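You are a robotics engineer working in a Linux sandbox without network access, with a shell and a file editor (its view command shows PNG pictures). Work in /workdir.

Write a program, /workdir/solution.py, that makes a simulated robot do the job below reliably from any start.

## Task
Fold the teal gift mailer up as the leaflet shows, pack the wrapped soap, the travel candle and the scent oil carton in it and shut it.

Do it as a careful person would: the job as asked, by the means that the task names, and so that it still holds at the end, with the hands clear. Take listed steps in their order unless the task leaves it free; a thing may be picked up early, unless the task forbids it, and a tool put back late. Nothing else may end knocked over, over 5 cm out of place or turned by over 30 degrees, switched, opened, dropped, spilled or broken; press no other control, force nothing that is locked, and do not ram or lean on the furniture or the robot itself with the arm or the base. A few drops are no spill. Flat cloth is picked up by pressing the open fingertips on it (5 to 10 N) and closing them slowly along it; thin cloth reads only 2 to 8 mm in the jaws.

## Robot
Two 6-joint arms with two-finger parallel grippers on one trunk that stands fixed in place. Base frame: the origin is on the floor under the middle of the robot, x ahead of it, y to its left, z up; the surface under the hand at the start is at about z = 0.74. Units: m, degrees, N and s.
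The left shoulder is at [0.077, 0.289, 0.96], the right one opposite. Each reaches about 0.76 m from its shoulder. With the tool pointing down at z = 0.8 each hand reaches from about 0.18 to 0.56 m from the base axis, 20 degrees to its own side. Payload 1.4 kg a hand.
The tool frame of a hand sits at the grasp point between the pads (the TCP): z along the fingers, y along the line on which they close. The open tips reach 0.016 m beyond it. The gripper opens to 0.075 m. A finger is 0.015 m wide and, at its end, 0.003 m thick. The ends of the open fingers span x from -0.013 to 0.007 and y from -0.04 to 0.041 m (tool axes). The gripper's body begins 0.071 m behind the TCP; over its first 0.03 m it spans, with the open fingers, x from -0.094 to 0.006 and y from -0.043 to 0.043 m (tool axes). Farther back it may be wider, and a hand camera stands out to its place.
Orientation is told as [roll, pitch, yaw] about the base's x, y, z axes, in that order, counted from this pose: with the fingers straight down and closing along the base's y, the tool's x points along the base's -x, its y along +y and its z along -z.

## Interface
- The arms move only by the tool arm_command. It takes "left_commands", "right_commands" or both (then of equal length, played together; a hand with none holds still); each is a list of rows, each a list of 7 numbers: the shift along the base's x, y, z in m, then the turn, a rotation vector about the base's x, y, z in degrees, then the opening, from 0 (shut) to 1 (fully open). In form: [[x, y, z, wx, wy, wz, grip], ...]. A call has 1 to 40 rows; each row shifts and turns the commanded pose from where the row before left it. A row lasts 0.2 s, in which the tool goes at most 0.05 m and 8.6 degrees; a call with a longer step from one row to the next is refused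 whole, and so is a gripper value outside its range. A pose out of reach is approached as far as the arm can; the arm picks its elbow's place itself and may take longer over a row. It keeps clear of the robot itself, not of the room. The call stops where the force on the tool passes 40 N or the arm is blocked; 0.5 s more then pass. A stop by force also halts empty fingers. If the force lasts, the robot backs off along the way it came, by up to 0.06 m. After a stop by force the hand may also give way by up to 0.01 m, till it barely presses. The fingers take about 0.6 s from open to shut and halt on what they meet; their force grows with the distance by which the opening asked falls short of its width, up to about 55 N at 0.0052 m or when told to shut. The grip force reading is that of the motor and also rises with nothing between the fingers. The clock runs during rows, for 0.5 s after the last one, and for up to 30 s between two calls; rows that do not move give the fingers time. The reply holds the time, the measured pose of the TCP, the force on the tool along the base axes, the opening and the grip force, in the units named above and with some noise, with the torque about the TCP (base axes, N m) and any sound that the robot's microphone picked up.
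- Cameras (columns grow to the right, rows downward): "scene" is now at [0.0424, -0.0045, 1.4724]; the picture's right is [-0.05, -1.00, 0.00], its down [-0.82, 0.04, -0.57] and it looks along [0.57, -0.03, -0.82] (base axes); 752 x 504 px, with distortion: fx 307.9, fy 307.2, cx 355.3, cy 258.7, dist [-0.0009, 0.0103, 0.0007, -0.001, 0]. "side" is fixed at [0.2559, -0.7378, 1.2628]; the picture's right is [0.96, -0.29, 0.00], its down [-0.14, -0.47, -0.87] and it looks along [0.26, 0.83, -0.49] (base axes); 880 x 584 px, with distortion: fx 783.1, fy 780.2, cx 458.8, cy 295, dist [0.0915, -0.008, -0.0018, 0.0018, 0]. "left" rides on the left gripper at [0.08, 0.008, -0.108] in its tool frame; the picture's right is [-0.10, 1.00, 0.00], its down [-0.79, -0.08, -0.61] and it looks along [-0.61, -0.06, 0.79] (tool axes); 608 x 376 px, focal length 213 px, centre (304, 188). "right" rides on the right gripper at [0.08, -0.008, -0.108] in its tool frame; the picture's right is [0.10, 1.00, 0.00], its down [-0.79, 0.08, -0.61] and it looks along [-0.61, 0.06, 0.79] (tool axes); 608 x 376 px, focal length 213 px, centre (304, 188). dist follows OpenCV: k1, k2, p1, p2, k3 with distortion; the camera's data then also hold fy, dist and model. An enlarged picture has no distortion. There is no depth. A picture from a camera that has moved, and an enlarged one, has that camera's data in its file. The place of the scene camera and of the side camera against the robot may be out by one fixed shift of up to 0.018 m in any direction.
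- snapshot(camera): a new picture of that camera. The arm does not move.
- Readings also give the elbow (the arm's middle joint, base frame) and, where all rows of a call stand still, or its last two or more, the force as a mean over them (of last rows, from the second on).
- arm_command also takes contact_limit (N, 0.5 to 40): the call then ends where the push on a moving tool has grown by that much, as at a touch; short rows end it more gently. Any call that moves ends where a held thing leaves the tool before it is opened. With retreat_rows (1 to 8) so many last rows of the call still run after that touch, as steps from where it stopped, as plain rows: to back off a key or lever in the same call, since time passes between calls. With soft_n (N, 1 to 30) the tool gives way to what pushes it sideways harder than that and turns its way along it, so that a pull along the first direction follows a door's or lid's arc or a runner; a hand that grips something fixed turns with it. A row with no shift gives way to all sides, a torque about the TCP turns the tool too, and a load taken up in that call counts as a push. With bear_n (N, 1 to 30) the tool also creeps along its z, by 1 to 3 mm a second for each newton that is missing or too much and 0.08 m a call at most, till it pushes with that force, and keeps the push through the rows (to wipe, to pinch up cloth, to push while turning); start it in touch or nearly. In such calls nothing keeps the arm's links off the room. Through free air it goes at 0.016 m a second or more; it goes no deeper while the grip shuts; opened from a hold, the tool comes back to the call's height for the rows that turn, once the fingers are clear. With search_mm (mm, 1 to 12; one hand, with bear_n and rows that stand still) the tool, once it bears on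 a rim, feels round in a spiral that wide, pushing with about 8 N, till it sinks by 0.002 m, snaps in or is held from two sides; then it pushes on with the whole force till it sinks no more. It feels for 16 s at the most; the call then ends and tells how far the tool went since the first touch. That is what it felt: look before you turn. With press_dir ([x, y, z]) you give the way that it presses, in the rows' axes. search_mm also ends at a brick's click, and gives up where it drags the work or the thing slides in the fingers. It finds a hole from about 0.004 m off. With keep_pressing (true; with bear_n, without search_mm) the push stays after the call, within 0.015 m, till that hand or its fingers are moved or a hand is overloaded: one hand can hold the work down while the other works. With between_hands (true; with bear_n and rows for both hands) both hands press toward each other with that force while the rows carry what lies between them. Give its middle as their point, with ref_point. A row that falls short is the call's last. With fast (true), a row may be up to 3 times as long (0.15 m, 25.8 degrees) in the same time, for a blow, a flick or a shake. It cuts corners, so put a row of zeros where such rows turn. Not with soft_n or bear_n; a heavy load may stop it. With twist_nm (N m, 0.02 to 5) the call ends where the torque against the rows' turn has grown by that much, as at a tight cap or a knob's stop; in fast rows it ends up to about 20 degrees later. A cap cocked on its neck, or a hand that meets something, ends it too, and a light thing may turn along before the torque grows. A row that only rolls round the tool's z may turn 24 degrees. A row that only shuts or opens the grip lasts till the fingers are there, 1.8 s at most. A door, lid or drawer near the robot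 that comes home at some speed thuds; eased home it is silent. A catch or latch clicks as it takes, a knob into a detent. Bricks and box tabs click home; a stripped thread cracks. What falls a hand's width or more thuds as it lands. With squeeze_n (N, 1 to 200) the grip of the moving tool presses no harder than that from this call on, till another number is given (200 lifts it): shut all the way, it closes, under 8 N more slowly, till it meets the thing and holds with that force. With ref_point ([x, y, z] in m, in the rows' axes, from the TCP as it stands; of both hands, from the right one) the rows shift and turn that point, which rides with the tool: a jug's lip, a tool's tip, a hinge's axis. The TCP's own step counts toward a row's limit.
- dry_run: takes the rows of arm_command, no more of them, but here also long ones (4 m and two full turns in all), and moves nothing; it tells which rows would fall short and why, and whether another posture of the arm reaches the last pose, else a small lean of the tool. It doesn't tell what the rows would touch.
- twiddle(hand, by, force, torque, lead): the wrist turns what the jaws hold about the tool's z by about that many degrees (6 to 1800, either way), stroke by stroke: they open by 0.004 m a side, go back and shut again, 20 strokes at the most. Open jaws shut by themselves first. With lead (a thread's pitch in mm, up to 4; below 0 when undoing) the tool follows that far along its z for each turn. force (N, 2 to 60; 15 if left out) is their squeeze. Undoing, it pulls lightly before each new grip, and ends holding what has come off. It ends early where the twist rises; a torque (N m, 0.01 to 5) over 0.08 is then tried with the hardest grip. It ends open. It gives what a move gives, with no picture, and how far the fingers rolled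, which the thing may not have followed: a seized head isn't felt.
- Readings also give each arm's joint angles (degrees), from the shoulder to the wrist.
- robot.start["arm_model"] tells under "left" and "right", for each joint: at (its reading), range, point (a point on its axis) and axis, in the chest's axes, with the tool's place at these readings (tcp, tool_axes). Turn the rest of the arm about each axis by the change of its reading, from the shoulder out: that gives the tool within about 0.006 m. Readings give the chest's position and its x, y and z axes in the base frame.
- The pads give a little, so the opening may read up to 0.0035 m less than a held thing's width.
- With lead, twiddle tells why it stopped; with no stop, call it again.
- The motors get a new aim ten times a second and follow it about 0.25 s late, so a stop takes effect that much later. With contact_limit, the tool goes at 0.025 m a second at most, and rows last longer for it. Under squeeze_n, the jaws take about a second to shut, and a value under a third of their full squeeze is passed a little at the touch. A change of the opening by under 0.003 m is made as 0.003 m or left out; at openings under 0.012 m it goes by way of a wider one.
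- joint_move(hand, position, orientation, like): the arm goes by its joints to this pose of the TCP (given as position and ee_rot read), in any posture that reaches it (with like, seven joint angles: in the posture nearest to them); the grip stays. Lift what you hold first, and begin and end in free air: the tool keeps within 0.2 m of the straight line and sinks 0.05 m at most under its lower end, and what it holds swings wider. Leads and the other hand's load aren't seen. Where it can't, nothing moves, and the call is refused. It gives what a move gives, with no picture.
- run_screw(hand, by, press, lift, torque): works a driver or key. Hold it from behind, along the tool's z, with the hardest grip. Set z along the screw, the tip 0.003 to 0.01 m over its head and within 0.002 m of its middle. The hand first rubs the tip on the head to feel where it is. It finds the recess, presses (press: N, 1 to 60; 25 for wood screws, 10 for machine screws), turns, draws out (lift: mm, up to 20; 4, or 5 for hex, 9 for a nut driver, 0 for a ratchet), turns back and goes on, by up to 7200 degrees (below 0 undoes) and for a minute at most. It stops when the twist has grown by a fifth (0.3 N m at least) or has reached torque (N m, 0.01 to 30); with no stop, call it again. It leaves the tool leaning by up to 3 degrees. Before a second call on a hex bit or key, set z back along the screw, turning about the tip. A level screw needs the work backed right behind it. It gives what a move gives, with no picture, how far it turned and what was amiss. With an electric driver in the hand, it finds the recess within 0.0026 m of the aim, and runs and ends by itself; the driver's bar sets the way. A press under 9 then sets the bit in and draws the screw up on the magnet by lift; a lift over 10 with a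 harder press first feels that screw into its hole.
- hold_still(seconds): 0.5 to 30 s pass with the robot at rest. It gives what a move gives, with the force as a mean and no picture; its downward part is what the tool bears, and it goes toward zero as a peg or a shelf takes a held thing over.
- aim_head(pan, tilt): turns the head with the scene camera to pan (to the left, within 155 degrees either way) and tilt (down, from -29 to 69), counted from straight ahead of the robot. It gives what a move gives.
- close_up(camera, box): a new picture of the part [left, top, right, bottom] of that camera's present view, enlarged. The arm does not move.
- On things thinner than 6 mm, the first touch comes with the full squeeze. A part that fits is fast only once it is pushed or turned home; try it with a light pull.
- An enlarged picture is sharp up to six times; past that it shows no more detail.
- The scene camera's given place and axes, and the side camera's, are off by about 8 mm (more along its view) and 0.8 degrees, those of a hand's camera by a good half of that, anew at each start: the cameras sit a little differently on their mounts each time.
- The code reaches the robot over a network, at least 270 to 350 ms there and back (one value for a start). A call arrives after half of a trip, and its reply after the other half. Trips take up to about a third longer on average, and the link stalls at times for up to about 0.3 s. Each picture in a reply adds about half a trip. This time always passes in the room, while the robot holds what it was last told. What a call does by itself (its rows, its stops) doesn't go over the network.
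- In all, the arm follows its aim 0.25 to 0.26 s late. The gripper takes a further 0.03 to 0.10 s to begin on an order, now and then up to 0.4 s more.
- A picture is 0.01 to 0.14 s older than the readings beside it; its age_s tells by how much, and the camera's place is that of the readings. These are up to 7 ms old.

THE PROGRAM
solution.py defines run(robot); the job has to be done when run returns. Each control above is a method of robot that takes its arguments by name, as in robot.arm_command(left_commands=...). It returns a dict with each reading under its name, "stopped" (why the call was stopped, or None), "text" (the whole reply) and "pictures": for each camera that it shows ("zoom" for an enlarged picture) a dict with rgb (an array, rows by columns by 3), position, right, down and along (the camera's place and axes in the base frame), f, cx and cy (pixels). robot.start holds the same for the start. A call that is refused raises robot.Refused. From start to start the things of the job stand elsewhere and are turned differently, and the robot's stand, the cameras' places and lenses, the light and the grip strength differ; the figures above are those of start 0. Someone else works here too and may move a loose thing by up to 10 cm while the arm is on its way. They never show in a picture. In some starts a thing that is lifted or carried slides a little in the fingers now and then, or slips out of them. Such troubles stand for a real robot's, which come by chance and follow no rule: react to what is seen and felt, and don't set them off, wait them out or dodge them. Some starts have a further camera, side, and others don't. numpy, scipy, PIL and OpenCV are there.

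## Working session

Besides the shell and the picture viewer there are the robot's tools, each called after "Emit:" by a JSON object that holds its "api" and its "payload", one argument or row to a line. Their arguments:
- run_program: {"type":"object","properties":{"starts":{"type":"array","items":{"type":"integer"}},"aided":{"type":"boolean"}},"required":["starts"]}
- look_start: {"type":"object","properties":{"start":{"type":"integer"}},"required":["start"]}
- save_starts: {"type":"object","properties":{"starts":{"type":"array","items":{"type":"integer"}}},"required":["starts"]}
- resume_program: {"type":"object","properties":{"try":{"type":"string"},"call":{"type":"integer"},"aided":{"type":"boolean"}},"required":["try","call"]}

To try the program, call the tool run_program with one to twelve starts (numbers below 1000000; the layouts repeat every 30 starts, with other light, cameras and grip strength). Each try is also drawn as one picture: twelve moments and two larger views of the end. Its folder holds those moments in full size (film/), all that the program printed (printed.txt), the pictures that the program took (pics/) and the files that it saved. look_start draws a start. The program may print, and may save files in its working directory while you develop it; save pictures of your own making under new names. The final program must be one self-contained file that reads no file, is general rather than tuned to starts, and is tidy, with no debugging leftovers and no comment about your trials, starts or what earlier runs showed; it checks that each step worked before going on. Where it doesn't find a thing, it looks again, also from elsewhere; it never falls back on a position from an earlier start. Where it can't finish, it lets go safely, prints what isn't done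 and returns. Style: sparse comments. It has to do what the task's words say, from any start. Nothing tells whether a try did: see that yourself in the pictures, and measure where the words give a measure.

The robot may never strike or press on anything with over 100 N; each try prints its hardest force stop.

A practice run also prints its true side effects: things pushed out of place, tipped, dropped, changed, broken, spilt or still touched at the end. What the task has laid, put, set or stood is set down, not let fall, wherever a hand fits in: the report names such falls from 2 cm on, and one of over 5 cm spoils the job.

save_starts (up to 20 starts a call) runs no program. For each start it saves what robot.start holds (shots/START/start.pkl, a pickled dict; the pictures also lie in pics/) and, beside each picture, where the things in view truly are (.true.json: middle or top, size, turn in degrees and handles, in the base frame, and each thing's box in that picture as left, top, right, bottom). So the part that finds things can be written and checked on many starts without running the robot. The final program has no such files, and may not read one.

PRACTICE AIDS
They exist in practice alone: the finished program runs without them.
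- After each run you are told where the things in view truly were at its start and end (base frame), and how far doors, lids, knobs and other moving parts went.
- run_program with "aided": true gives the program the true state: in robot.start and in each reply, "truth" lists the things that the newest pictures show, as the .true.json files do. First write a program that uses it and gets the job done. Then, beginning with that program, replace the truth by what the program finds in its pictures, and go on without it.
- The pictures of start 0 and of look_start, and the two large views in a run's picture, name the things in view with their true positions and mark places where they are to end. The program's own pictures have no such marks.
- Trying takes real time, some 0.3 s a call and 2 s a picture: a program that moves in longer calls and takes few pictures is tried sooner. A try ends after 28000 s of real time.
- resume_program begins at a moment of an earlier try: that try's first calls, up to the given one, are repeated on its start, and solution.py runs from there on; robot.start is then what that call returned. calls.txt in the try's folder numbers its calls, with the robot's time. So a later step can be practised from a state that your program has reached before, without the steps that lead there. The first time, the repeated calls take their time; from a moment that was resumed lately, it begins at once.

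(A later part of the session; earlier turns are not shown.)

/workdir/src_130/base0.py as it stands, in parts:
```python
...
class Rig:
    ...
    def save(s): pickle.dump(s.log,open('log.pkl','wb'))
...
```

Emit:
{"api": "run_program", "payload": {
  "starts": [362,372,380,381,383,384,385,387,388]
}}

```text
start 362: the program ran to its end; ended at 1108 s after 486 calls; force stops 0; side effects: none; picture: runs/132_start362/film.png
truly, at the start (base frame, m): teal gift mailer middle [0.455, 0.201, 0.741], turned -97.0 degrees; wrapped soap middle [0.475, -0.156, 0.759], turned -35.0 degrees; teal gift mailer inside top [0.459, 0.2, 0.743], turned -97.0 degrees; travel candle middle [0.534, -0.087, 0.761], turned -38.0 degrees; scent oil carton middle [0.581, -0.016, 0.761], turned -43.0 degrees; teal gift mailer front wall middle [0.374, 0.211, 0.741], turned to 0.0 degrees (shut 90.0, open 0.0); teal gift mailer left front ear middle [0.39, 0.324, 0.741], turned to -0.0 degrees (shut 90.0, open 0.0); teal gift mailer right front ear middle [0.361, 0.099, 0.741], turned to -0.0 degrees (shut 90.0, open 0.0); teal gift mailer left outer wall middle [0.471, 0.321, 0.741], turned to -0.0 degrees (shut 90.0, open 0.0); teal gift mailer right outer wall middle [0.439, 0.081, 0.741], turned to -0.0 degrees (shut 90.0, open 0.0); teal gift mailer left wall top middle [0.475, 0.351, 0.741], turned to 0.0 degrees (shut 90.0, open 0.0); teal gift mailer right wall top middle [0.435, 0.05, 0.741], turned to 0.0 degrees (shut 90.0, open 0.0); teal gift mailer back wall middle [0.536, 0.19, 0.741], turned to -0.0 degrees (shut 90.0, open 0.0); teal gift mailer left inner wall middle [0.479, 0.381, 0.741], turned to 0.0 degrees (shut 90.0, open 0.0); teal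 gift mailer right inner wall middle [0.431, 0.02, 0.741], turned to 0.0 degrees (shut 90.0, open 0.0); teal gift mailer left back ear middle [0.549, 0.303, 0.741], turned to 0.0 degrees (shut 90.0, open 0.0)
truly, at the end (base frame, m): teal gift mailer middle [0.412, 0.107, 0.741], turned -88.0 degrees; wrapped soap middle [0.416, 0.062, 0.753], turned 3.0 degrees; teal gift mailer inside top [0.416, 0.107, 0.743], turned -88.0 degrees; travel candle middle [0.43, 0.119, 0.755], turned -54.0 degrees; scent oil carton middle [0.415, 0.16, 0.755], turned 3.0 degrees; teal gift mailer left front ear middle [0.379, 0.196, 0.768], turned to 89.5 degrees (shut 90.0, open 0.0); teal gift mailer left wall top middle [0.409, 0.197, 0.796], turned to 92.6 degrees (shut 90.0, open 0.0); teal gift mailer left outer wall middle [0.409, 0.2, 0.769], turned to 89.5 degrees (shut 90.0, open 0.0); teal gift mailer left inner wall middle [0.409, 0.193, 0.769], turned to 86.7 degrees (shut 90.0, open 0.0); teal gift mailer left lid wing middle [0.41, 0.189, 0.774], turned to 89.6 degrees (shut 90.0, open 0.0); teal gift mailer left back ear middle [0.439, 0.198, 0.767], turned to 89.5 degrees (shut 90.0, open 0.0); teal gift mailer front wall middle [0.357, 0.106, 0.769], turned to 89.1 degrees (shut 90.0, open 0.0); teal gift mailer tuck flap middle [0.36, 0.106, 0.768], turned to 88.4 degrees (shut 90.0, open 0.0); teal gift mailer lid middle [0.412, 0.107, 0.794], turned to 91.2 degrees (shut 90.0, open 0.0); teal gift mailer back wall middle [0.465, 0.108, 0.769], turned to 91.4 degrees (shut 90.0, open 0.0)
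truly, parts that move: teal gift mailer front wall turns from 90 (shut) to 0 (open) degrees: 0 at the start, 0 to 149.9 on the way, 89.1 at the end; teal gift mailer left front ear turns from 90 (shut) to 0 (open) degrees: -0 at the start, -36.9 to 150.9 on the way, 89.5 at the end; teal gift mailer right front ear turns from 90 (shut) to 0 (open) degrees: -0 at the start, -36.9 to 167.4 on the way, 89.5 at the end; teal gift mailer left outer wall turns from 90 (shut) to 0 (open) degrees: -0 at the start, -0.4 to 90.5 on the way, 89.5 at the end; teal gift mailer right outer wall turns from 90 (shut) to 0 (open) degrees: -0 at the start, -0.1 to 90.5 on the way, 89.5 at the end; teal gift mailer left wall top turns from 90 (shut) to 0 (open) degrees: 0 at the start, -0.5 to 98.3 on the way, 92.6 at the end; teal gift mailer right wall top turns from 90 (shut) to 0 (open) degrees: 0 at the start, 0 to 94.7 on the way, 92.6 at the end; teal gift mailer back wall turns from 90 (shut) to 0 (open) degrees: -0 at the start, -0 to 148.1 on the way, 91.4 at the end
The mailer is folded, packed and shut.

start 372: the program ran to its end; ended at 1218 s after 515 calls; force stops 0; side effects: none; picture: runs/132_start372/film.png
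truly, at the start (base frame, m): teal gift mailer middle [0.502, 0.259, 0.741], turned -84.0 degrees; wrapped soap middle [0.529, -0.028, 0.759], turned -139.0 degrees; teal gift mailer inside top [0.506, 0.259, 0.743], turned -84.0 degrees; travel candle middle [0.581, -0.102, 0.761], turned -142.0 degrees; scent oil carton middle [0.639, -0.164, 0.761], turned -147.0 degrees; teal gift mailer front wall middle [0.421, 0.251, 0.741], turned to 0.0 degrees (shut 90.0, open 0.0); teal gift mailer right front ear middle [0.433, 0.138, 0.741], turned to -0.0 degrees (shut 90.0, open 0.0); teal gift mailer left front ear middle [0.411, 0.364, 0.741], turned to -0.0 degrees (shut 90.0, open 0.0); teal gift mailer right outer wall middle [0.514, 0.138, 0.741], turned to -0.0 degrees (shut 90.0, open 0.0); teal gift mailer right wall top middle [0.517, 0.108, 0.741], turned to 0.0 degrees (shut 90.0, open 0.0); teal gift mailer right inner wall middle [0.52, 0.078, 0.741], turned to 0.0 degrees (shut 90.0, open 0.0); teal gift mailer left outer wall middle [0.491, 0.379, 0.741], turned to -0.0 degrees (shut 90.0, open 0.0); teal gift mailer left wall top middle [0.488, 0.41, 0.741], turned to 0.0 degrees (shut 90.0, open 0.0); teal gift mailer back wall middle [0.583, 0.267, 0.741], turned to -0.0 degrees (shut 90.0, open 0.0); teal gift mailer right back ear middle [0.593, 0.154, 0.741], turned to 0.0 degrees (shut 90.0, open 0.0); teal gift mailer left inner wall middle [0.485, 0.44, 0.741], turned to 0.0 degrees (shut 90.0, open 0.0)
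truly, at the end (base frame, m): teal gift mailer middle [0.425, 0.13, 0.741], turned -89.0 degrees; wrapped soap middle [0.427, 0.086, 0.753], turned -179.0 degrees; teal gift mailer inside top [0.429, 0.13, 0.743], turned -89.0 degrees; travel candle middle [0.444, 0.145, 0.755], turned -162.0 degrees; scent oil carton middle [0.426, 0.184, 0.755], turned -175.0 degrees; teal gift mailer left front ear middle [0.392, 0.219, 0.768], turned to 89.5 degrees (shut 90.0, open 0.0); teal gift mailer left wall top middle [0.423, 0.22, 0.796], turned to 91.9 degrees (shut 90.0, open 0.0); teal gift mailer left outer wall middle [0.423, 0.223, 0.769], turned to 89.5 degrees (shut 90.0, open 0.0); teal gift mailer left inner wall middle [0.423, 0.216, 0.769], turned to 87.4 degrees (shut 90.0, open 0.0); teal gift mailer left lid wing middle [0.424, 0.211, 0.774], turned to 91.3 degrees (shut 90.0, open 0.0); teal gift mailer left back ear middle [0.453, 0.221, 0.767], turned to 89.5 degrees (shut 90.0, open 0.0); teal gift mailer front wall middle [0.371, 0.128, 0.769], turned to 89.2 degrees (shut 90.0, open 0.0); teal gift mailer tuck flap middle [0.374, 0.129, 0.768], turned to 88.1 degrees (shut 90.0, open 0.0); teal gift mailer lid middle [0.426, 0.13, 0.794], turned to 91.4 degrees (shut 90.0, open 0.0); teal gift mailer back wall middle [0.479, 0.131, 0.769], turned to 91.1 degrees (shut 90.0, open 0.0)
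truly, parts that move: teal gift mailer front wall turns from 90 (shut) to 0 (open) degrees: 0 at the start, 0 to 148.3 on the way, 89.2 at the end; teal gift mailer right front ear turns from 90 (shut) to 0 (open) degrees: -0 at the start, -30.3 to 165.4 on the way, 89.5 at the end; teal gift mailer left front ear turns from 90 (shut) to 0 (open) degrees: -0 at the start, -30.3 to 151.8 on the way, 89.5 at the end; teal gift mailer right outer wall turns from 90 (shut) to 0 (open) degrees: -0 at the start, -0.1 to 91.4 on the way, 89.5 at the end; teal gift mailer right wall top turns from 90 (shut) to 0 (open) degrees: 0 at the start, 0 to 91.1 on the way, 89.7 at the end; teal gift mailer right inner wall turns from 90 (shut) to 0 (open) degrees: 0 at the start, 0 to 111 on the way, 89.6 at the end; teal gift mailer left outer wall turns from 90 (shut) to 0 (open) degrees: -0 at the start, -0.1 to 90.5 on the way, 89.5 at the end; teal gift mailer left wall top turns from 90 (shut) to 0 (open) degrees: 0 at the start, 0 to 98.6 on the way, 91.9 at the end
The mailer is folded, packed and shut.

start 380: the program ran to its end; ended at 1119 s after 490 calls; force stops 1, the hardest at 40 N; side effects: none; picture: runs/132_start380/film.png
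truly, at the start (base frame, m): teal gift mailer middle [0.504, 0.196, 0.741], turned -102.0 degrees; wrapped soap middle [0.586, -0.151, 0.759], turned 107.0 degrees; teal gift mailer inside top [0.508, 0.195, 0.743], turned -102.0 degrees; travel candle middle [0.498, -0.168, 0.761], turned 104.0 degrees; scent oil carton middle [0.417, -0.195, 0.761], turned 99.0 degrees; gift goods board middle [0.499, -0.172, 0.744], turned 104.0 degrees; teal gift mailer right inner wall middle [0.468, 0.018, 0.741], turned to 0.0 degrees (shut 90.0, open 0.0); teal gift mailer right front ear middle [0.403, 0.101, 0.741], turned to -0.0 degrees (shut 90.0, open 0.0); teal gift mailer front wall middle [0.425, 0.213, 0.741], turned to 0.0 degrees (shut 90.0, open 0.0); teal gift mailer right wall top middle [0.474, 0.047, 0.741], turned to 0.0 degrees (shut 90.0, open 0.0); teal gift mailer right outer wall middle [0.48, 0.078, 0.741], turned to -0.0 degrees (shut 90.0, open 0.0); teal gift mailer left front ear middle [0.449, 0.324, 0.741], turned to -0.0 degrees (shut 90.0, open 0.0); teal gift mailer right back ear middle [0.56, 0.069, 0.741], turned to 0.0 degrees (shut 90.0, open 0.0); teal gift mailer left outer wall middle [0.529, 0.315, 0.741], turned to -0.0 degrees (shut 90.0, open 0.0); teal gift mailer back wall middle [0.584, 0.18, 0.741], turned to -0.0 degrees (shut 90.0, open 0.0); teal gift mailer left wall top middle [0.535, 0.345, 0.741], turned to 0.0 degrees (shut 90.0, open 0.0)
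truly, at the end (base frame, m): teal gift mailer middle [0.42, 0.044, 0.741], turned -90.0 degrees; wrapped soap middle [0.425, -0.003, 0.753], turned -180.0 degrees; teal gift mailer inside top [0.424, 0.044, 0.743], turned -90.0 degrees; travel candle middle [0.44, 0.054, 0.755], turned 86.0 degrees; scent oil carton middle [0.423, 0.095, 0.755], turned 2.0 degrees; gift goods board middle [0.499, -0.172, 0.744], turned 104.0 degrees; teal gift mailer left front ear middle [0.389, 0.134, 0.768], turned to 89.5 degrees (shut 90.0, open 0.0); teal gift mailer left wall top middle [0.419, 0.135, 0.797], turned to 90.2 degrees (shut 90.0, open 0.0); teal gift mailer right front ear middle [0.389, -0.046, 0.768], turned to 89.5 degrees (shut 90.0, open 0.0); teal gift mailer left outer wall middle [0.419, 0.138, 0.769], turned to 89.5 degrees (shut 90.0, open 0.0); teal gift mailer right wall top middle [0.42, -0.046, 0.796], turned to 93.6 degrees (shut 90.0, open 0.0); teal gift mailer left inner wall middle [0.419, 0.131, 0.769], turned to 89.1 degrees (shut 90.0, open 0.0); teal gift mailer right outer wall middle [0.42, -0.049, 0.769], turned to 89.5 degrees (shut 90.0, open 0.0); teal gift mailer left lid wing middle [0.42, 0.126, 0.774], turned to 90.2 degrees (shut 90.0, open 0.0); teal gift mailer right inner wall middle [0.42, -0.042, 0.769], turned to 85.6 degrees (shut 90.0, open 0.0); teal gift mailer right lid wing middle [0.42, -0.037, 0.774], turned to 90.5 degrees (shut 90.0, open 0.0)
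truly, parts that move: teal gift mailer right inner wall turns from 90 (shut) to 0 (open) degrees: 0 at the start, 0 to 110.5 on the way, 85.6 at the end; teal gift mailer right front ear turns from 90 (shut) to 0 (open) degrees: -0 at the start, -34.2 to 166.1 on the way, 89.5 at the end; teal gift mailer front wall turns from 90 (shut) to 0 (open) degrees: 0 at the start, 0 to 149.1 on the way, 89.2 at the end; teal gift mailer right wall top turns from 90 (shut) to 0 (open) degrees: 0 at the start, 0 to 94.9 on the way, 93.6 at the end; teal gift mailer right outer wall turns from 90 (shut) to 0 (open) degrees: -0 at the start, -0.1 to 90.6 on the way, 89.5 at the end; teal gift mailer left front ear turns from 90 (shut) to 0 (open) degrees: -0 at the start, -34.2 to 151.7 on the way, 89.5 at the end; teal gift mailer right back ear turns from 90 (shut) to 0 (open) degrees: 0 at the start, -24.7 to 163.6 on the way, 89.5 at the end; teal gift mailer left outer wall turns from 90 (shut) to 0 (open) degrees: -0 at the start, -0.1 to 90.5 on the way, 89.5 at the end
The mailer is folded, packed and shut.

start 381: the program ran to its end; ended at 1037 s after 454 calls; force stops 0; side effects: none; picture: runs/132_start381/film.png
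truly, at the start (base frame, m): teal gift mailer middle [0.366, 0.277, 0.741], turned -103.0 degrees; wrapped soap middle [0.323, -0.123, 0.759], turned -90.0 degrees; teal gift mailer inside top [0.37, 0.277, 0.743], turned -103.0 degrees; travel candle middle [0.413, -0.131, 0.761], turned -93.0 degrees; scent oil carton middle [0.498, -0.128, 0.761], turned -98.0 degrees; teal gift mailer right front ear middle [0.263, 0.184, 0.741], turned to -0.0 degrees (shut 90.0, open 0.0); teal gift mailer right outer wall middle [0.34, 0.159, 0.741], turned to -0.0 degrees (shut 90.0, open 0.0); teal gift mailer right wall top middle [0.333, 0.129, 0.741], turned to 0.0 degrees (shut 90.0, open 0.0); teal gift mailer right inner wall middle [0.326, 0.1, 0.741], turned to 0.0 degrees (shut 90.0, open 0.0); teal gift mailer front wall middle [0.287, 0.295, 0.741], turned to 0.0 degrees (shut 90.0, open 0.0); teal gift mailer right back ear middle [0.419, 0.149, 0.741], turned to 0.0 degrees (shut 90.0, open 0.0); teal gift mailer back wall middle [0.446, 0.26, 0.741], turned to -0.0 degrees (shut 90.0, open 0.0); teal gift mailer right lid wing middle [0.502, 0.142, 0.741], turned to 0.0 degrees (shut 90.0, open 0.0); teal gift mailer left front ear middle [0.313, 0.406, 0.741], turned to -0.0 degrees (shut 90.0, open 0.0); teal gift mailer lid middle [0.524, 0.242, 0.741], turned to -0.0 degrees (shut 90.0, open 0.0); teal gift mailer left outer wall middle [0.393, 0.396, 0.741], turned to -0.0 degrees (shut 90.0, open 0.0)
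truly, at the end (base frame, m): teal gift mailer middle [0.408, 0.095, 0.741], turned -88.0 degrees; wrapped soap middle [0.407, 0.049, 0.753], turned -176.0 degrees; teal gift mailer inside top [0.412, 0.095, 0.743], turned -88.0 degrees; travel candle middle [0.424, 0.106, 0.755], turned -120.0 degrees; scent oil carton middle [0.407, 0.148, 0.755], turned -173.0 degrees; teal gift mailer left front ear middle [0.374, 0.184, 0.768], turned to 89.5 degrees (shut 90.0, open 0.0); teal gift mailer left wall top middle [0.404, 0.185, 0.796], turned to 91.0 degrees (shut 90.0, open 0.0); teal gift mailer left outer wall middle [0.404, 0.188, 0.769], turned to 89.5 degrees (shut 90.0, open 0.0); teal gift mailer left inner wall middle [0.405, 0.181, 0.769], turned to 88.2 degrees (shut 90.0, open 0.0); teal gift mailer left lid wing middle [0.405, 0.176, 0.774], turned to 90.9 degrees (shut 90.0, open 0.0); teal gift mailer left back ear middle [0.434, 0.186, 0.767], turned to 89.5 degrees (shut 90.0, open 0.0); gift goods board middle [0.413, -0.127, 0.744], turned -93.0 degrees; teal gift mailer front wall middle [0.354, 0.093, 0.769], turned to 89.1 degrees (shut 90.0, open 0.0); teal gift mailer tuck flap middle [0.357, 0.093, 0.768], turned to 88.3 degrees (shut 90.0, open 0.0); teal gift mailer lid middle [0.408, 0.095, 0.794], turned to 91.2 degrees (shut 90.0, open 0.0)
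truly, parts that move: teal gift mailer right front ear turns from 90 (shut) to 0 (open) degrees: -0 at the start, -38.1 to 166.1 on the way, 89.5 at the end; teal gift mailer right outer wall turns from 90 (shut) to 0 (open) degrees: -0 at the start, -0.1 to 90.7 on the way, 89.5 at the end; teal gift mailer right wall top turns from 90 (shut) to 0 (open) degrees: 0 at the start, 0 to 94.8 on the way, 92.1 at the end; teal gift mailer right inner wall turns from 90 (shut) to 0 (open) degrees: 0 at the start, 0 to 110.3 on the way, 87.1 at the end; teal gift mailer front wall turns from 90 (shut) to 0 (open) degrees: 0 at the start, 0 to 150.1 on the way, 89.1 at the end; teal gift mailer right back ear turns from 90 (shut) to 0 (open) degrees: 0 at the start, -25 to 162.9 on the way, 89.5 at the end; teal gift mailer back wall turns from 90 (shut) to 0 (open) degrees: -0 at the start, -0 to 148.2 on the way, 91.3 at the end; teal gift mailer right lid wing turns from 90 (shut) to 0 (open) degrees: 0 at the start, 0 to 172 on the way, 90 at the end
The mailer is folded, packed and shut.

start 383: the program ran to its end; ended at 1183 s after 511 calls; force stops 2, the hardest at 40 N; side effects: none; picture: runs/132_start383/film.png
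truly, at the start (base frame, m): teal gift mailer middle [0.307, 0.221, 0.741], turned -122.0 degrees; wrapped soap middle [0.464, -0.151, 0.759], turned 97.0 degrees; teal gift mailer inside top [0.31, 0.219, 0.743], turned -122.0 degrees; travel candle middle [0.374, -0.152, 0.761], turned 94.0 degrees; scent oil carton middle [0.29, -0.165, 0.761], turned 89.0 degrees; teal gift mailer right outer wall middle [0.244, 0.118, 0.741], turned to -0.0 degrees (shut 90.0, open 0.0); teal gift mailer back wall middle [0.377, 0.178, 0.741], turned to -0.0 degrees (shut 90.0, open 0.0); teal gift mailer right back ear middle [0.316, 0.082, 0.741], turned to 0.0 degrees (shut 90.0, open 0.0); teal gift mailer right wall top middle [0.228, 0.091, 0.741], turned to 0.0 degrees (shut 90.0, open 0.0); teal gift mailer front wall middle [0.238, 0.263, 0.741], turned to 0.0 degrees (shut 90.0, open 0.0); teal gift mailer right front ear middle [0.179, 0.166, 0.741], turned to -0.0 degrees (shut 90.0, open 0.0); teal gift mailer right inner wall middle [0.212, 0.065, 0.741], turned to 0.0 degrees (shut 90.0, open 0.0); teal gift mailer lid middle [0.445, 0.136, 0.741], turned to -0.0 degrees (shut 90.0, open 0.0); teal gift mailer right lid wing middle [0.392, 0.049, 0.741], turned to 0.0 degrees (shut 90.0, open 0.0); teal gift mailer left outer wall middle [0.37, 0.324, 0.741], turned to -0.0 degrees (shut 90.0, open 0.0); teal gift mailer left back ear middle [0.435, 0.276, 0.741], turned to 0.0 degrees (shut 90.0, open 0.0)
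truly, at the end (base frame, m): teal gift mailer middle [0.426, 0.086, 0.741], turned -90.0 degrees; wrapped soap middle [0.422, 0.042, 0.753], turned 0.0 degrees; teal gift mailer inside top [0.43, 0.086, 0.743], turned -90.0 degrees; travel candle middle [0.443, 0.098, 0.755], turned 69.0 degrees; scent oil carton middle [0.425, 0.143, 0.755], turned 1.0 degrees; gift goods board middle [0.375, -0.156, 0.744], turned 94.0 degrees; teal gift mailer left front ear middle [0.395, 0.176, 0.768], turned to 89.5 degrees (shut 90.0, open 0.0); teal gift mailer left wall top middle [0.426, 0.176, 0.797], turned to 85.0 degrees (shut 90.0, open 0.0); teal gift mailer left outer wall middle [0.426, 0.179, 0.769], turned to 89.5 degrees (shut 90.0, open 0.0); teal gift mailer left inner wall middle [0.426, 0.172, 0.77], turned to 94.2 degrees (shut 90.0, open 0.0); teal gift mailer left lid wing middle [0.427, 0.165, 0.774], turned to 97.0 degrees (shut 90.0, open 0.0); teal gift mailer left back ear middle [0.456, 0.176, 0.767], turned to 89.5 degrees (shut 90.0, open 0.0); teal gift mailer front wall middle [0.372, 0.086, 0.769], turned to 89.1 degrees (shut 90.0, open 0.0); teal gift mailer tuck flap middle [0.375, 0.086, 0.768], turned to 88.3 degrees (shut 90.0, open 0.0); teal gift mailer lid middle [0.427, 0.086, 0.794], turned to 91.2 degrees (shut 90.0, open 0.0)
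truly, parts that move: teal gift mailer right outer wall turns from 90 (shut) to 0 (open) degrees: -0 at the start, -0.1 to 91.1 on the way, 89.5 at the end; teal gift mailer back wall turns from 90 (shut) to 0 (open) degrees: -0 at the start, -0.4 to 148.5 on the way, 91.3 at the end; teal gift mailer right back ear turns from 90 (shut) to 0 (open) degrees: 0 at the start, -25.9 to 165.8 on the way, 89.5 at the end; teal gift mailer right wall top turns from 90 (shut) to 0 (open) degrees: 0 at the start, 0 to 92.1 on the way, 90.9 at the end; teal gift mailer front wall turns from 90 (shut) to 0 (open) degrees: 0 at the start, 0 to 148.3 on the way, 89.1 at the end; teal gift mailer right front ear turns from 90 (shut) to 0 (open) degrees: -0 at the start, -31.4 to 165.2 on the way, 89.5 at the end; teal gift mailer right inner wall turns from 90 (shut) to 0 (open) degrees: 0 at the start, -0.2 to 111.1 on the way, 88.3 at the end; teal gift mailer lid turns from 90 (shut) to 0 (open) degrees: -0 at the start, -32.2 to 91.2 on the way, 91.2 at the end
The mailer is folded, packed and shut.

start 384: the program ran to its end; ended at 1142 s after 503 calls; force stops 0; side effects: none; picture: runs/132_start384/film.png
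truly, at the start (base frame, m): teal gift mailer middle [0.406, 0.238, 0.741], turned -116.0 degrees; wrapped soap middle [0.376, -0.257, 0.759], turned -26.0 degrees; teal gift mailer inside top [0.41, 0.236, 0.743], turned -116.0 degrees; travel candle middle [0.423, -0.18, 0.761], turned -29.0 degrees; scent oil carton middle [0.458, -0.103, 0.761], turned -34.0 degrees; teal gift mailer right inner wall middle [0.327, 0.074, 0.741], turned to 0.0 degrees (shut 90.0, open 0.0); teal gift mailer right front ear middle [0.285, 0.171, 0.741], turned to -0.0 degrees (shut 90.0, open 0.0); teal gift mailer right wall top middle [0.34, 0.101, 0.741], turned to 0.0 degrees (shut 90.0, open 0.0); teal gift mailer right outer wall middle [0.353, 0.129, 0.741], turned to -0.0 degrees (shut 90.0, open 0.0); teal gift mailer right back ear middle [0.429, 0.101, 0.741], turned to 0.0 degrees (shut 90.0, open 0.0); teal gift mailer front wall middle [0.333, 0.273, 0.741], turned to 0.0 degrees (shut 90.0, open 0.0); teal gift mailer back wall middle [0.48, 0.202, 0.741], turned to -0.0 degrees (shut 90.0, open 0.0); teal gift mailer right lid wing middle [0.508, 0.075, 0.741], turned to 0.0 degrees (shut 90.0, open 0.0); gift goods board middle [0.42, -0.178, 0.744], turned -29.0 degrees; teal gift mailer left front ear middle [0.384, 0.375, 0.741], turned to -0.0 degrees (shut 90.0, open 0.0); teal gift mailer lid middle [0.552, 0.167, 0.741], turned to -0.0 degrees (shut 90.0, open 0.0)
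truly, at the end (base frame, m): teal gift mailer middle [0.427, 0.079, 0.741], turned -90.0 degrees; wrapped soap middle [0.429, 0.034, 0.753], turned -1.0 degrees; teal gift mailer inside top [0.431, 0.079, 0.743], turned -90.0 degrees; travel candle middle [0.443, 0.091, 0.755], turned -47.0 degrees; scent oil carton middle [0.429, 0.132, 0.755], turned 2.0 degrees; teal gift mailer left front ear middle [0.395, 0.169, 0.768], turned to 89.5 degrees (shut 90.0, open 0.0); teal gift mailer left wall top middle [0.426, 0.169, 0.796], turned to 91.9 degrees (shut 90.0, open 0.0); teal gift mailer left outer wall middle [0.426, 0.172, 0.769], turned to 89.5 degrees (shut 90.0, open 0.0); gift goods board middle [0.42, -0.178, 0.744], turned -29.0 degrees; teal gift mailer left inner wall middle [0.426, 0.165, 0.769], turned to 87.3 degrees (shut 90.0, open 0.0); teal gift mailer left lid wing middle [0.427, 0.161, 0.774], turned to 90.6 degrees (shut 90.0, open 0.0); teal gift mailer left back ear middle [0.456, 0.169, 0.767], turned to 89.5 degrees (shut 90.0, open 0.0); teal gift mailer front wall middle [0.372, 0.078, 0.769], turned to 89.2 degrees (shut 90.0, open 0.0); teal gift mailer tuck flap middle [0.375, 0.079, 0.768], turned to 88.2 degrees (shut 90.0, open 0.0); teal gift mailer lid middle [0.427, 0.079, 0.794], turned to 91.3 degrees (shut 90.0, open 0.0)
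truly, parts that move: teal gift mailer right inner wall turns from 90 (shut) to 0 (open) degrees: 0 at the start, 0 to 110.8 on the way, 85.6 at the end; teal gift mailer right front ear turns from 90 (shut) to 0 (open) degrees: -0 at the start, -36.3 to 169.3 on the way, 89.5 at the end; teal gift mailer right wall top turns from 90 (shut) to 0 (open) degrees: 0 at the start, 0 to 94.9 on the way, 93.7 at the end; teal gift mailer right outer wall turns from 90 (shut) to 0 (open) degrees: -0 at the start, -0.1 to 90.5 on the way, 89.5 at the end; teal gift mailer right back ear turns from 90 (shut) to 0 (open) degrees: 0 at the start, -24.5 to 161.7 on the way, 89.5 at the end; teal gift mailer front wall turns from 90 (shut) to 0 (open) degrees: 0 at the start, 0 to 149.8 on the way, 89.2 at the end; teal gift mailer back wall turns from 90 (shut) to 0 (open) degrees: -0 at the start, -0 to 148.1 on the way, 91.2 at the end; teal gift mailer right lid wing turns from 90 (shut) to 0 (open) degrees: 0 at the start, 0 to 172 on the way, 90.1 at the end
The mailer is folded, packed and shut.

start 385: the program ran to its end; ended at 1119 s after 483 calls; force stops 0; side effects: none; picture: runs/132_start385/film.png
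truly, at the start (base frame, m): teal gift mailer middle [0.447, 0.223, 0.741], turned -99.0 degrees; wrapped soap middle [0.528, -0.04, 0.759], turned -153.0 degrees; teal gift mailer inside top [0.451, 0.222, 0.743], turned -99.0 degrees; travel candle middle [0.562, -0.124, 0.761], turned -156.0 degrees; scent oil carton middle [0.603, -0.198, 0.761], turned -161.0 degrees; teal gift mailer right front ear middle [0.351, 0.123, 0.741], turned to -0.0 degrees (shut 90.0, open 0.0); teal gift mailer front wall middle [0.367, 0.235, 0.741], turned to 0.0 degrees (shut 90.0, open 0.0); teal gift mailer right outer wall middle [0.429, 0.103, 0.741], turned to -0.0 degrees (shut 90.0, open 0.0); teal gift mailer right wall top middle [0.425, 0.073, 0.741], turned to 0.0 degrees (shut 90.0, open 0.0); teal gift mailer right inner wall middle [0.42, 0.043, 0.741], turned to 0.0 degrees (shut 90.0, open 0.0); teal gift mailer left front ear middle [0.385, 0.347, 0.741], turned to -0.0 degrees (shut 90.0, open 0.0); teal gift mailer right back ear middle [0.51, 0.099, 0.741], turned to 0.0 degrees (shut 90.0, open 0.0); teal gift mailer back wall middle [0.528, 0.211, 0.741], turned to -0.0 degrees (shut 90.0, open 0.0); teal gift mailer left outer wall middle [0.465, 0.343, 0.741], turned to -0.0 degrees (shut 90.0, open 0.0); teal gift mailer left wall top middle [0.47, 0.373, 0.741], turned to 0.0 degrees (shut 90.0, open 0.0); teal gift mailer left back ear middle [0.543, 0.323, 0.741], turned to 0.0 degrees (shut 90.0, open 0.0)
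truly, at the end (base frame, m): teal gift mailer middle [0.429, 0.111, 0.741], turned -86.0 degrees; wrapped soap middle [0.433, 0.063, 0.753], turned -175.0 degrees; teal gift mailer inside top [0.433, 0.112, 0.743], turned -86.0 degrees; travel candle middle [0.444, 0.123, 0.755], turned -165.0 degrees; scent oil carton middle [0.427, 0.164, 0.755], turned -174.0 degrees; teal gift mailer left front ear middle [0.393, 0.199, 0.768], turned to 89.5 degrees (shut 90.0, open 0.0); teal gift mailer left wall top middle [0.423, 0.201, 0.796], turned to 91.5 degrees (shut 90.0, open 0.0); teal gift mailer left outer wall middle [0.423, 0.205, 0.769], turned to 89.5 degrees (shut 90.0, open 0.0); teal gift mailer left inner wall middle [0.424, 0.198, 0.769], turned to 87.8 degrees (shut 90.0, open 0.0); teal gift mailer left lid wing middle [0.424, 0.193, 0.774], turned to 91.3 degrees (shut 90.0, open 0.0); teal gift mailer left back ear middle [0.453, 0.203, 0.767], turned to 89.5 degrees (shut 90.0, open 0.0); teal gift mailer front wall middle [0.375, 0.108, 0.769], turned to 89.2 degrees (shut 90.0, open 0.0); teal gift mailer tuck flap middle [0.378, 0.108, 0.768], turned to 88.2 degrees (shut 90.0, open 0.0); teal gift mailer lid middle [0.429, 0.111, 0.794], turned to 91.3 degrees (shut 90.0, open 0.0); teal gift mailer back wall middle [0.482, 0.115, 0.769], turned to 91.2 degrees (shut 90.0, open 0.0)
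truly, parts that move: teal gift mailer right front ear turns from 90 (shut) to 0 (open) degrees: -0 at the start, -39.3 to 164.7 on the way, 89.5 at the end; teal gift mailer front wall turns from 90 (shut) to 0 (open) degrees: 0 at the start, 0 to 150.6 on the way, 89.2 at the end; teal gift mailer right outer wall turns from 90 (shut) to 0 (open) degrees: -0 at the start, -0.1 to 90.7 on the way, 89.5 at the end; teal gift mailer right wall top turns from 90 (shut) to 0 (open) degrees: 0 at the start, -0.1 to 94.2 on the way, 92.9 at the end; teal gift mailer right inner wall turns from 90 (shut) to 0 (open) degrees: 0 at the start, -0.2 to 110.1 on the way, 86.4 at the end; teal gift mailer left front ear turns from 90 (shut) to 0 (open) degrees: -0 at the start, -39.3 to 152.6 on the way, 89.5 at the end; teal gift mailer right back ear turns from 90 (shut) to 0 (open) degrees: 0 at the start, -25.1 to 162.6 on the way, 89.5 at the end; teal gift mailer back wall turns from 90 (shut) to 0 (open) degrees: -0 at the start, -0.1 to 148.2 on the way, 91.2 at the end
The mailer is folded, packed and shut.

start 387: the program ran to its end; ended at 1133 s after 478 calls; force stops 0; side effects: none; picture: runs/132_start387/film.png
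truly, at the start (base frame, m): teal gift mailer middle [0.414, 0.242, 0.741], turned -69.0 degrees; wrapped soap middle [0.487, -0.105, 0.759], turned -62.0 degrees; teal gift mailer inside top [0.417, 0.243, 0.743], turned -69.0 degrees; travel candle middle [0.57, -0.071, 0.761], turned -65.0 degrees; scent oil carton middle [0.645, -0.029, 0.761], turned -70.0 degrees; teal gift mailer front wall middle [0.338, 0.213, 0.741], turned to 0.0 degrees (shut 90.0, open 0.0); teal gift mailer left front ear middle [0.298, 0.319, 0.741], turned to -0.0 degrees (shut 90.0, open 0.0); teal gift mailer right front ear middle [0.379, 0.107, 0.741], turned to -0.0 degrees (shut 90.0, open 0.0); teal gift mailer left outer wall middle [0.371, 0.355, 0.741], turned to -0.0 degrees (shut 90.0, open 0.0); teal gift mailer right outer wall middle [0.457, 0.128, 0.741], turned to -0.0 degrees (shut 90.0, open 0.0); teal gift mailer left wall top middle [0.36, 0.383, 0.741], turned to 0.0 degrees (shut 90.0, open 0.0); teal gift mailer back wall middle [0.49, 0.271, 0.741], turned to -0.0 degrees (shut 90.0, open 0.0); teal gift mailer right wall top middle [0.468, 0.1, 0.741], turned to 0.0 degrees (shut 90.0, open 0.0); teal gift mailer left inner wall middle [0.349, 0.412, 0.741], turned to 0.0 degrees (shut 90.0, open 0.0); teal gift mailer left back ear middle [0.448, 0.376, 0.741], turned to 0.0 degrees (shut 90.0, open 0.0); teal gift mailer right back ear middle [0.529, 0.164, 0.741], turned to 0.0 degrees (shut 90.0, open 0.0)
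truly, at the end (base frame, m): teal gift mailer middle [0.426, 0.103, 0.741], turned -87.0 degrees; wrapped soap middle [0.428, 0.058, 0.753], turned -177.0 degrees; teal gift mailer inside top [0.43, 0.103, 0.743], turned -87.0 degrees; travel candle middle [0.442, 0.115, 0.755], turned -86.0 degrees; scent oil carton middle [0.426, 0.158, 0.755], turned -175.0 degrees; teal gift mailer left front ear middle [0.391, 0.191, 0.768], turned to 89.5 degrees (shut 90.0, open 0.0); teal gift mailer left wall top middle [0.422, 0.193, 0.797], turned to 89.4 degrees (shut 90.0, open 0.0); teal gift mailer left outer wall middle [0.422, 0.196, 0.769], turned to 89.5 degrees (shut 90.0, open 0.0); teal gift mailer left inner wall middle [0.422, 0.189, 0.77], turned to 89.9 degrees (shut 90.0, open 0.0); teal gift mailer left lid wing middle [0.422, 0.184, 0.774], turned to 91.0 degrees (shut 90.0, open 0.0); teal gift mailer left back ear middle [0.451, 0.194, 0.767], turned to 89.5 degrees (shut 90.0, open 0.0); teal gift mailer front wall middle [0.372, 0.1, 0.769], turned to 89.1 degrees (shut 90.0, open 0.0); teal gift mailer tuck flap middle [0.375, 0.1, 0.768], turned to 88.3 degrees (shut 90.0, open 0.0); teal gift mailer lid middle [0.426, 0.103, 0.794], turned to 91.2 degrees (shut 90.0, open 0.0)
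truly, parts that move: teal gift mailer front wall turns from 90 (shut) to 0 (open) degrees: 0 at the start, 0 to 151.8 on the way, 89.1 at the end; teal gift mailer left front ear turns from 90 (shut) to 0 (open) degrees: -0 at the start, -43.6 to 152.8 on the way, 89.5 at the end; teal gift mailer right front ear turns from 90 (shut) to 0 (open) degrees: -0 at the start, -43.6 to 168.1 on the way, 89.5 at the end; teal gift mailer left outer wall turns from 90 (shut) to 0 (open) degrees: -0 at the start, -0.1 to 90.5 on the way, 89.5 at the end; teal gift mailer right outer wall turns from 90 (shut) to 0 (open) degrees: -0 at the start, -0.1 to 90.5 on the way, 89.5 at the end; teal gift mailer left wall top turns from 90 (shut) to 0 (open) degrees: 0 at the start, 0 to 98.2 on the way, 89.4 at the end; teal gift mailer back wall turns from 90 (shut) to 0 (open) degrees: -0 at the start, -0.1 to 150.3 on the way, 91.3 at the end; teal gift mailer right wall top turns from 90 (shut) to 0 (open) degrees: 0 at the start, 0 to 97.3 on the way, 92.1 at the end
The mailer is folded, packed and shut.

start 388: the program ran to its end; ended at 1076 s after 480 calls; force stops 0; side effects: none; picture: runs/132_start388/film.png
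truly, at the start (base frame, m): teal gift mailer middle [0.442, 0.096, 0.741], turned -74.0 degrees; wrapped soap middle [0.471, -0.308, 0.759], turned -39.0 degrees; teal gift mailer inside top [0.445, 0.097, 0.743], turned -74.0 degrees; travel candle middle [0.534, -0.244, 0.761], turned -42.0 degrees; scent oil carton middle [0.586, -0.176, 0.761], turned -47.0 degrees; teal gift mailer front wall middle [0.364, 0.074, 0.741], turned to 0.0 degrees (shut 90.0, open 0.0); teal gift mailer left front ear middle [0.333, 0.183, 0.741], turned to -0.0 degrees (shut 90.0, open 0.0); teal gift mailer right front ear middle [0.396, -0.035, 0.741], turned to -0.0 degrees (shut 90.0, open 0.0); teal gift mailer left outer wall middle [0.408, 0.212, 0.741], turned to -0.0 degrees (shut 90.0, open 0.0); teal gift mailer right outer wall middle [0.475, -0.02, 0.741], turned to -0.0 degrees (shut 90.0, open 0.0); teal gift mailer left wall top middle [0.399, 0.242, 0.741], turned to 0.0 degrees (shut 90.0, open 0.0); teal gift mailer right wall top middle [0.484, -0.049, 0.741], turned to 0.0 degrees (shut 90.0, open 0.0); teal gift mailer left inner wall middle [0.39, 0.271, 0.741], turned to 0.0 degrees (shut 90.0, open 0.0); teal gift mailer back wall middle [0.52, 0.119, 0.741], turned to -0.0 degrees (shut 90.0, open 0.0); teal gift mailer right inner wall middle [0.493, -0.079, 0.741], turned to 0.0 degrees (shut 90.0, open 0.0); teal gift mailer left back ear middle [0.487, 0.228, 0.741], turned to 0.0 degrees (shut 90.0, open 0.0)
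truly, at the end (base frame, m): teal gift mailer middle [0.425, 0.099, 0.741], turned -86.0 degrees; wrapped soap middle [0.428, 0.058, 0.753], turned 4.0 degrees; teal gift mailer inside top [0.429, 0.099, 0.743], turned -86.0 degrees; travel candle middle [0.44, 0.114, 0.755], turned -44.0 degrees; scent oil carton middle [0.424, 0.152, 0.755], turned 7.0 degrees; teal gift mailer left front ear middle [0.388, 0.187, 0.768], turned to 89.5 degrees (shut 90.0, open 0.0); teal gift mailer left wall top middle [0.419, 0.189, 0.796], turned to 93.3 degrees (shut 90.0, open 0.0); teal gift mailer left outer wall middle [0.419, 0.192, 0.769], turned to 89.5 degrees (shut 90.0, open 0.0); teal gift mailer left inner wall middle [0.419, 0.185, 0.769], turned to 86.0 degrees (shut 90.0, open 0.0); teal gift mailer left lid wing middle [0.42, 0.18, 0.774], turned to 91.1 degrees (shut 90.0, open 0.0); teal gift mailer left back ear middle [0.449, 0.191, 0.767], turned to 89.5 degrees (shut 90.0, open 0.0); gift goods board middle [0.531, -0.241, 0.744], turned -42.0 degrees; teal gift mailer front wall middle [0.371, 0.095, 0.769], turned to 89.1 degrees (shut 90.0, open 0.0); teal gift mailer tuck flap middle [0.374, 0.096, 0.768], turned to 88.3 degrees (shut 90.0, open 0.0); teal gift mailer lid middle [0.425, 0.099, 0.794], turned to 91.2 degrees (shut 90.0, open 0.0)
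truly, parts that move: teal gift mailer front wall turns from 90 (shut) to 0 (open) degrees: 0 at the start, 0 to 148.1 on the way, 89.1 at the end; teal gift mailer left front ear turns from 90 (shut) to 0 (open) degrees: -0 at the start, -30.5 to 152.5 on the way, 89.5 at the end; teal gift mailer right front ear turns from 90 (shut) to 0 (open) degrees: -0 at the start, -30.5 to 162.8 on the way, 89.5 at the end; teal gift mailer left outer wall turns from 90 (shut) to 0 (open) degrees: -0 at the start, -0.1 to 90.5 on the way, 89.5 at the end; teal gift mailer right outer wall turns from 90 (shut) to 0 (open) degrees: -0 at the start, -0.1 to 91 on the way, 89.5 at the end; teal gift mailer left wall top turns from 90 (shut) to 0 (open) degrees: 0 at the start, 0 to 98.2 on the way, 93.3 at the end; teal gift mailer right wall top turns from 90 (shut) to 0 (open) degrees: 0 at the start, 0 to 94.9 on the way, 93.6 at the end; teal gift mailer left inner wall turns from 90 (shut) to 0 (open) degrees: 0 at the start, 0 to 108.3 on the way, 86 at the end
The mailer is folded, packed and shut.
```

```bash
cd /workdir && cmp solution.py final_130.py && cmp solution.py runs/132_start388/solution.py && echo same-as-tested; python3 lint.py; grep -n "open(\|pickle\|truth\|# dev\|say(\|tr(self\|np.load\|imread" solution.py; grep -n "print(" solution.py; head -20 solution.py; cat runs/13[0-2]_*/printed.txt | sort | uniq -c
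cat > ends.py <<'E'
import sys,glob
from PIL import Image,ImageDraw
D=sorted(d for n in sys.argv[1:] for d in glob.glob(f'runs/{n}_*')); W,H=270,270
im=Image.new('RGB',(6*W,-(-len(D)//6)*H))
for i,d in enumerate(D):
    f=sorted(glob.glob(d+'/pics/*_right.png'))[-1]
    t=Image.open(f).convert('RGB').crop((180,0,380,200)).resize((W,H),Image.LANCZOS); ImageDraw.Draw(t).text((4,4),d[-3:],fill='red')
    im.paste(t,(i%6*W,i//6*H))
im.save('v_ends2.png')
E
python3 ends.py 131 132
```

```text
same-as-tested
attrs only stored set()
2094:        print('The mailer is folded, packed and shut.')
2097:        print(f"Not done: the mailer is not {', not '.join(name for name, _ in left)} ({why}).")
"""Fold the gift mailer, pack the three goods and shut it.

Lengths are in mm, angles in degrees, forces in N. The mailer's own frame has its origin on
the table under the middle of the base, X toward the lid and Y to the left.
"""
import copy
import re
from collections import Counter

import cv2
import numpy as np
from scipy.ndimage import map_coordinates
from scipy.optimize import lsq_linear
from scipy.spatial.transform import Rotation

TABLE = 740.0
LEFT, RIGHT = 1, -1
SIDES = (LEFT, RIGHT)
NAME = {LEFT: 'left', RIGHT: 'right'}
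EX, EY, EZ = np.eye(3)
     30 The mailer is folded, packed and shut.
```

View /workdir/v_ends2.png

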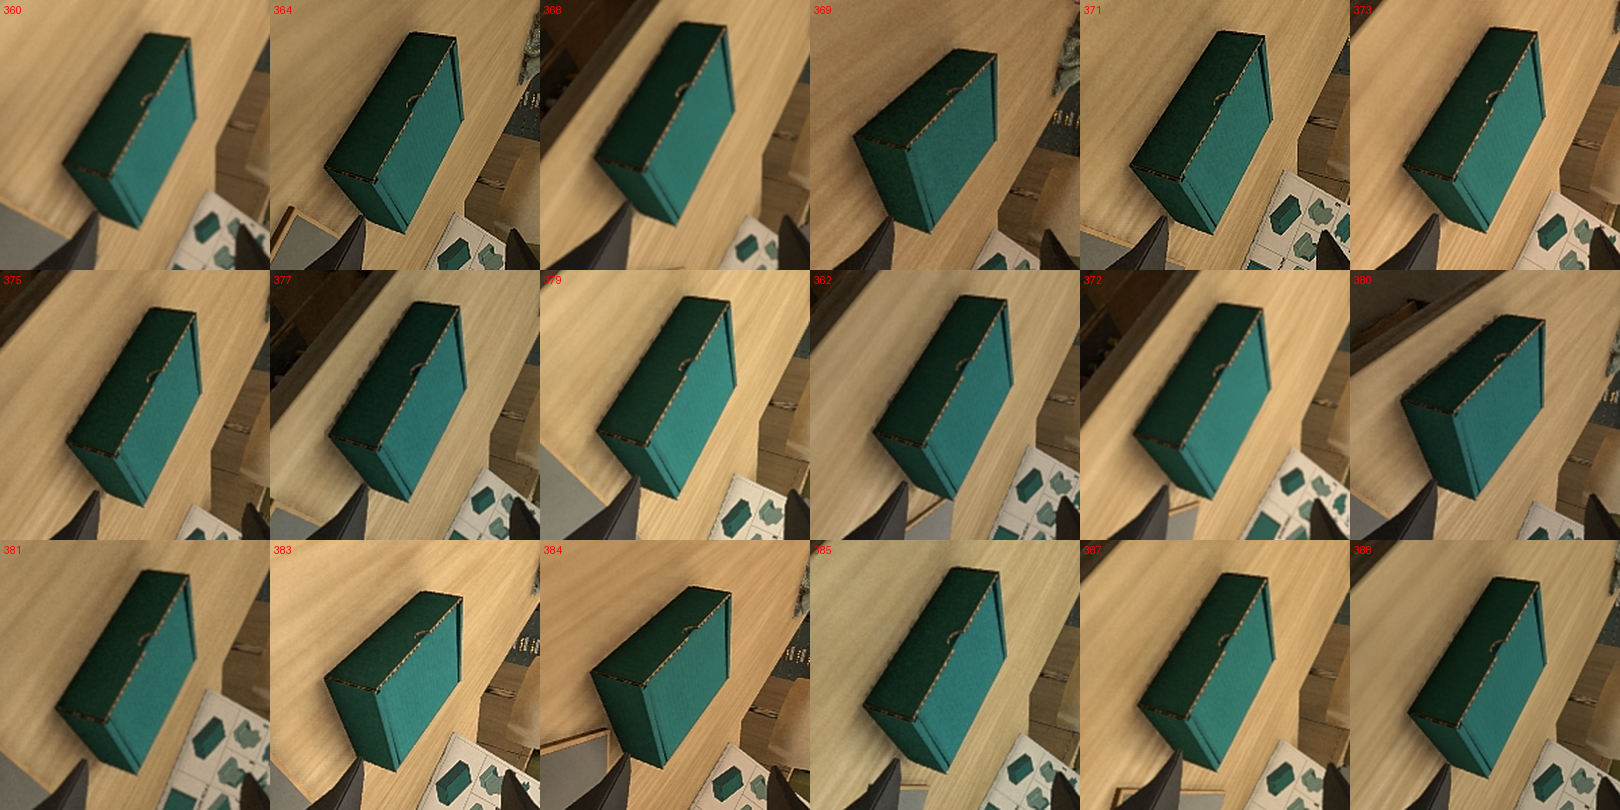

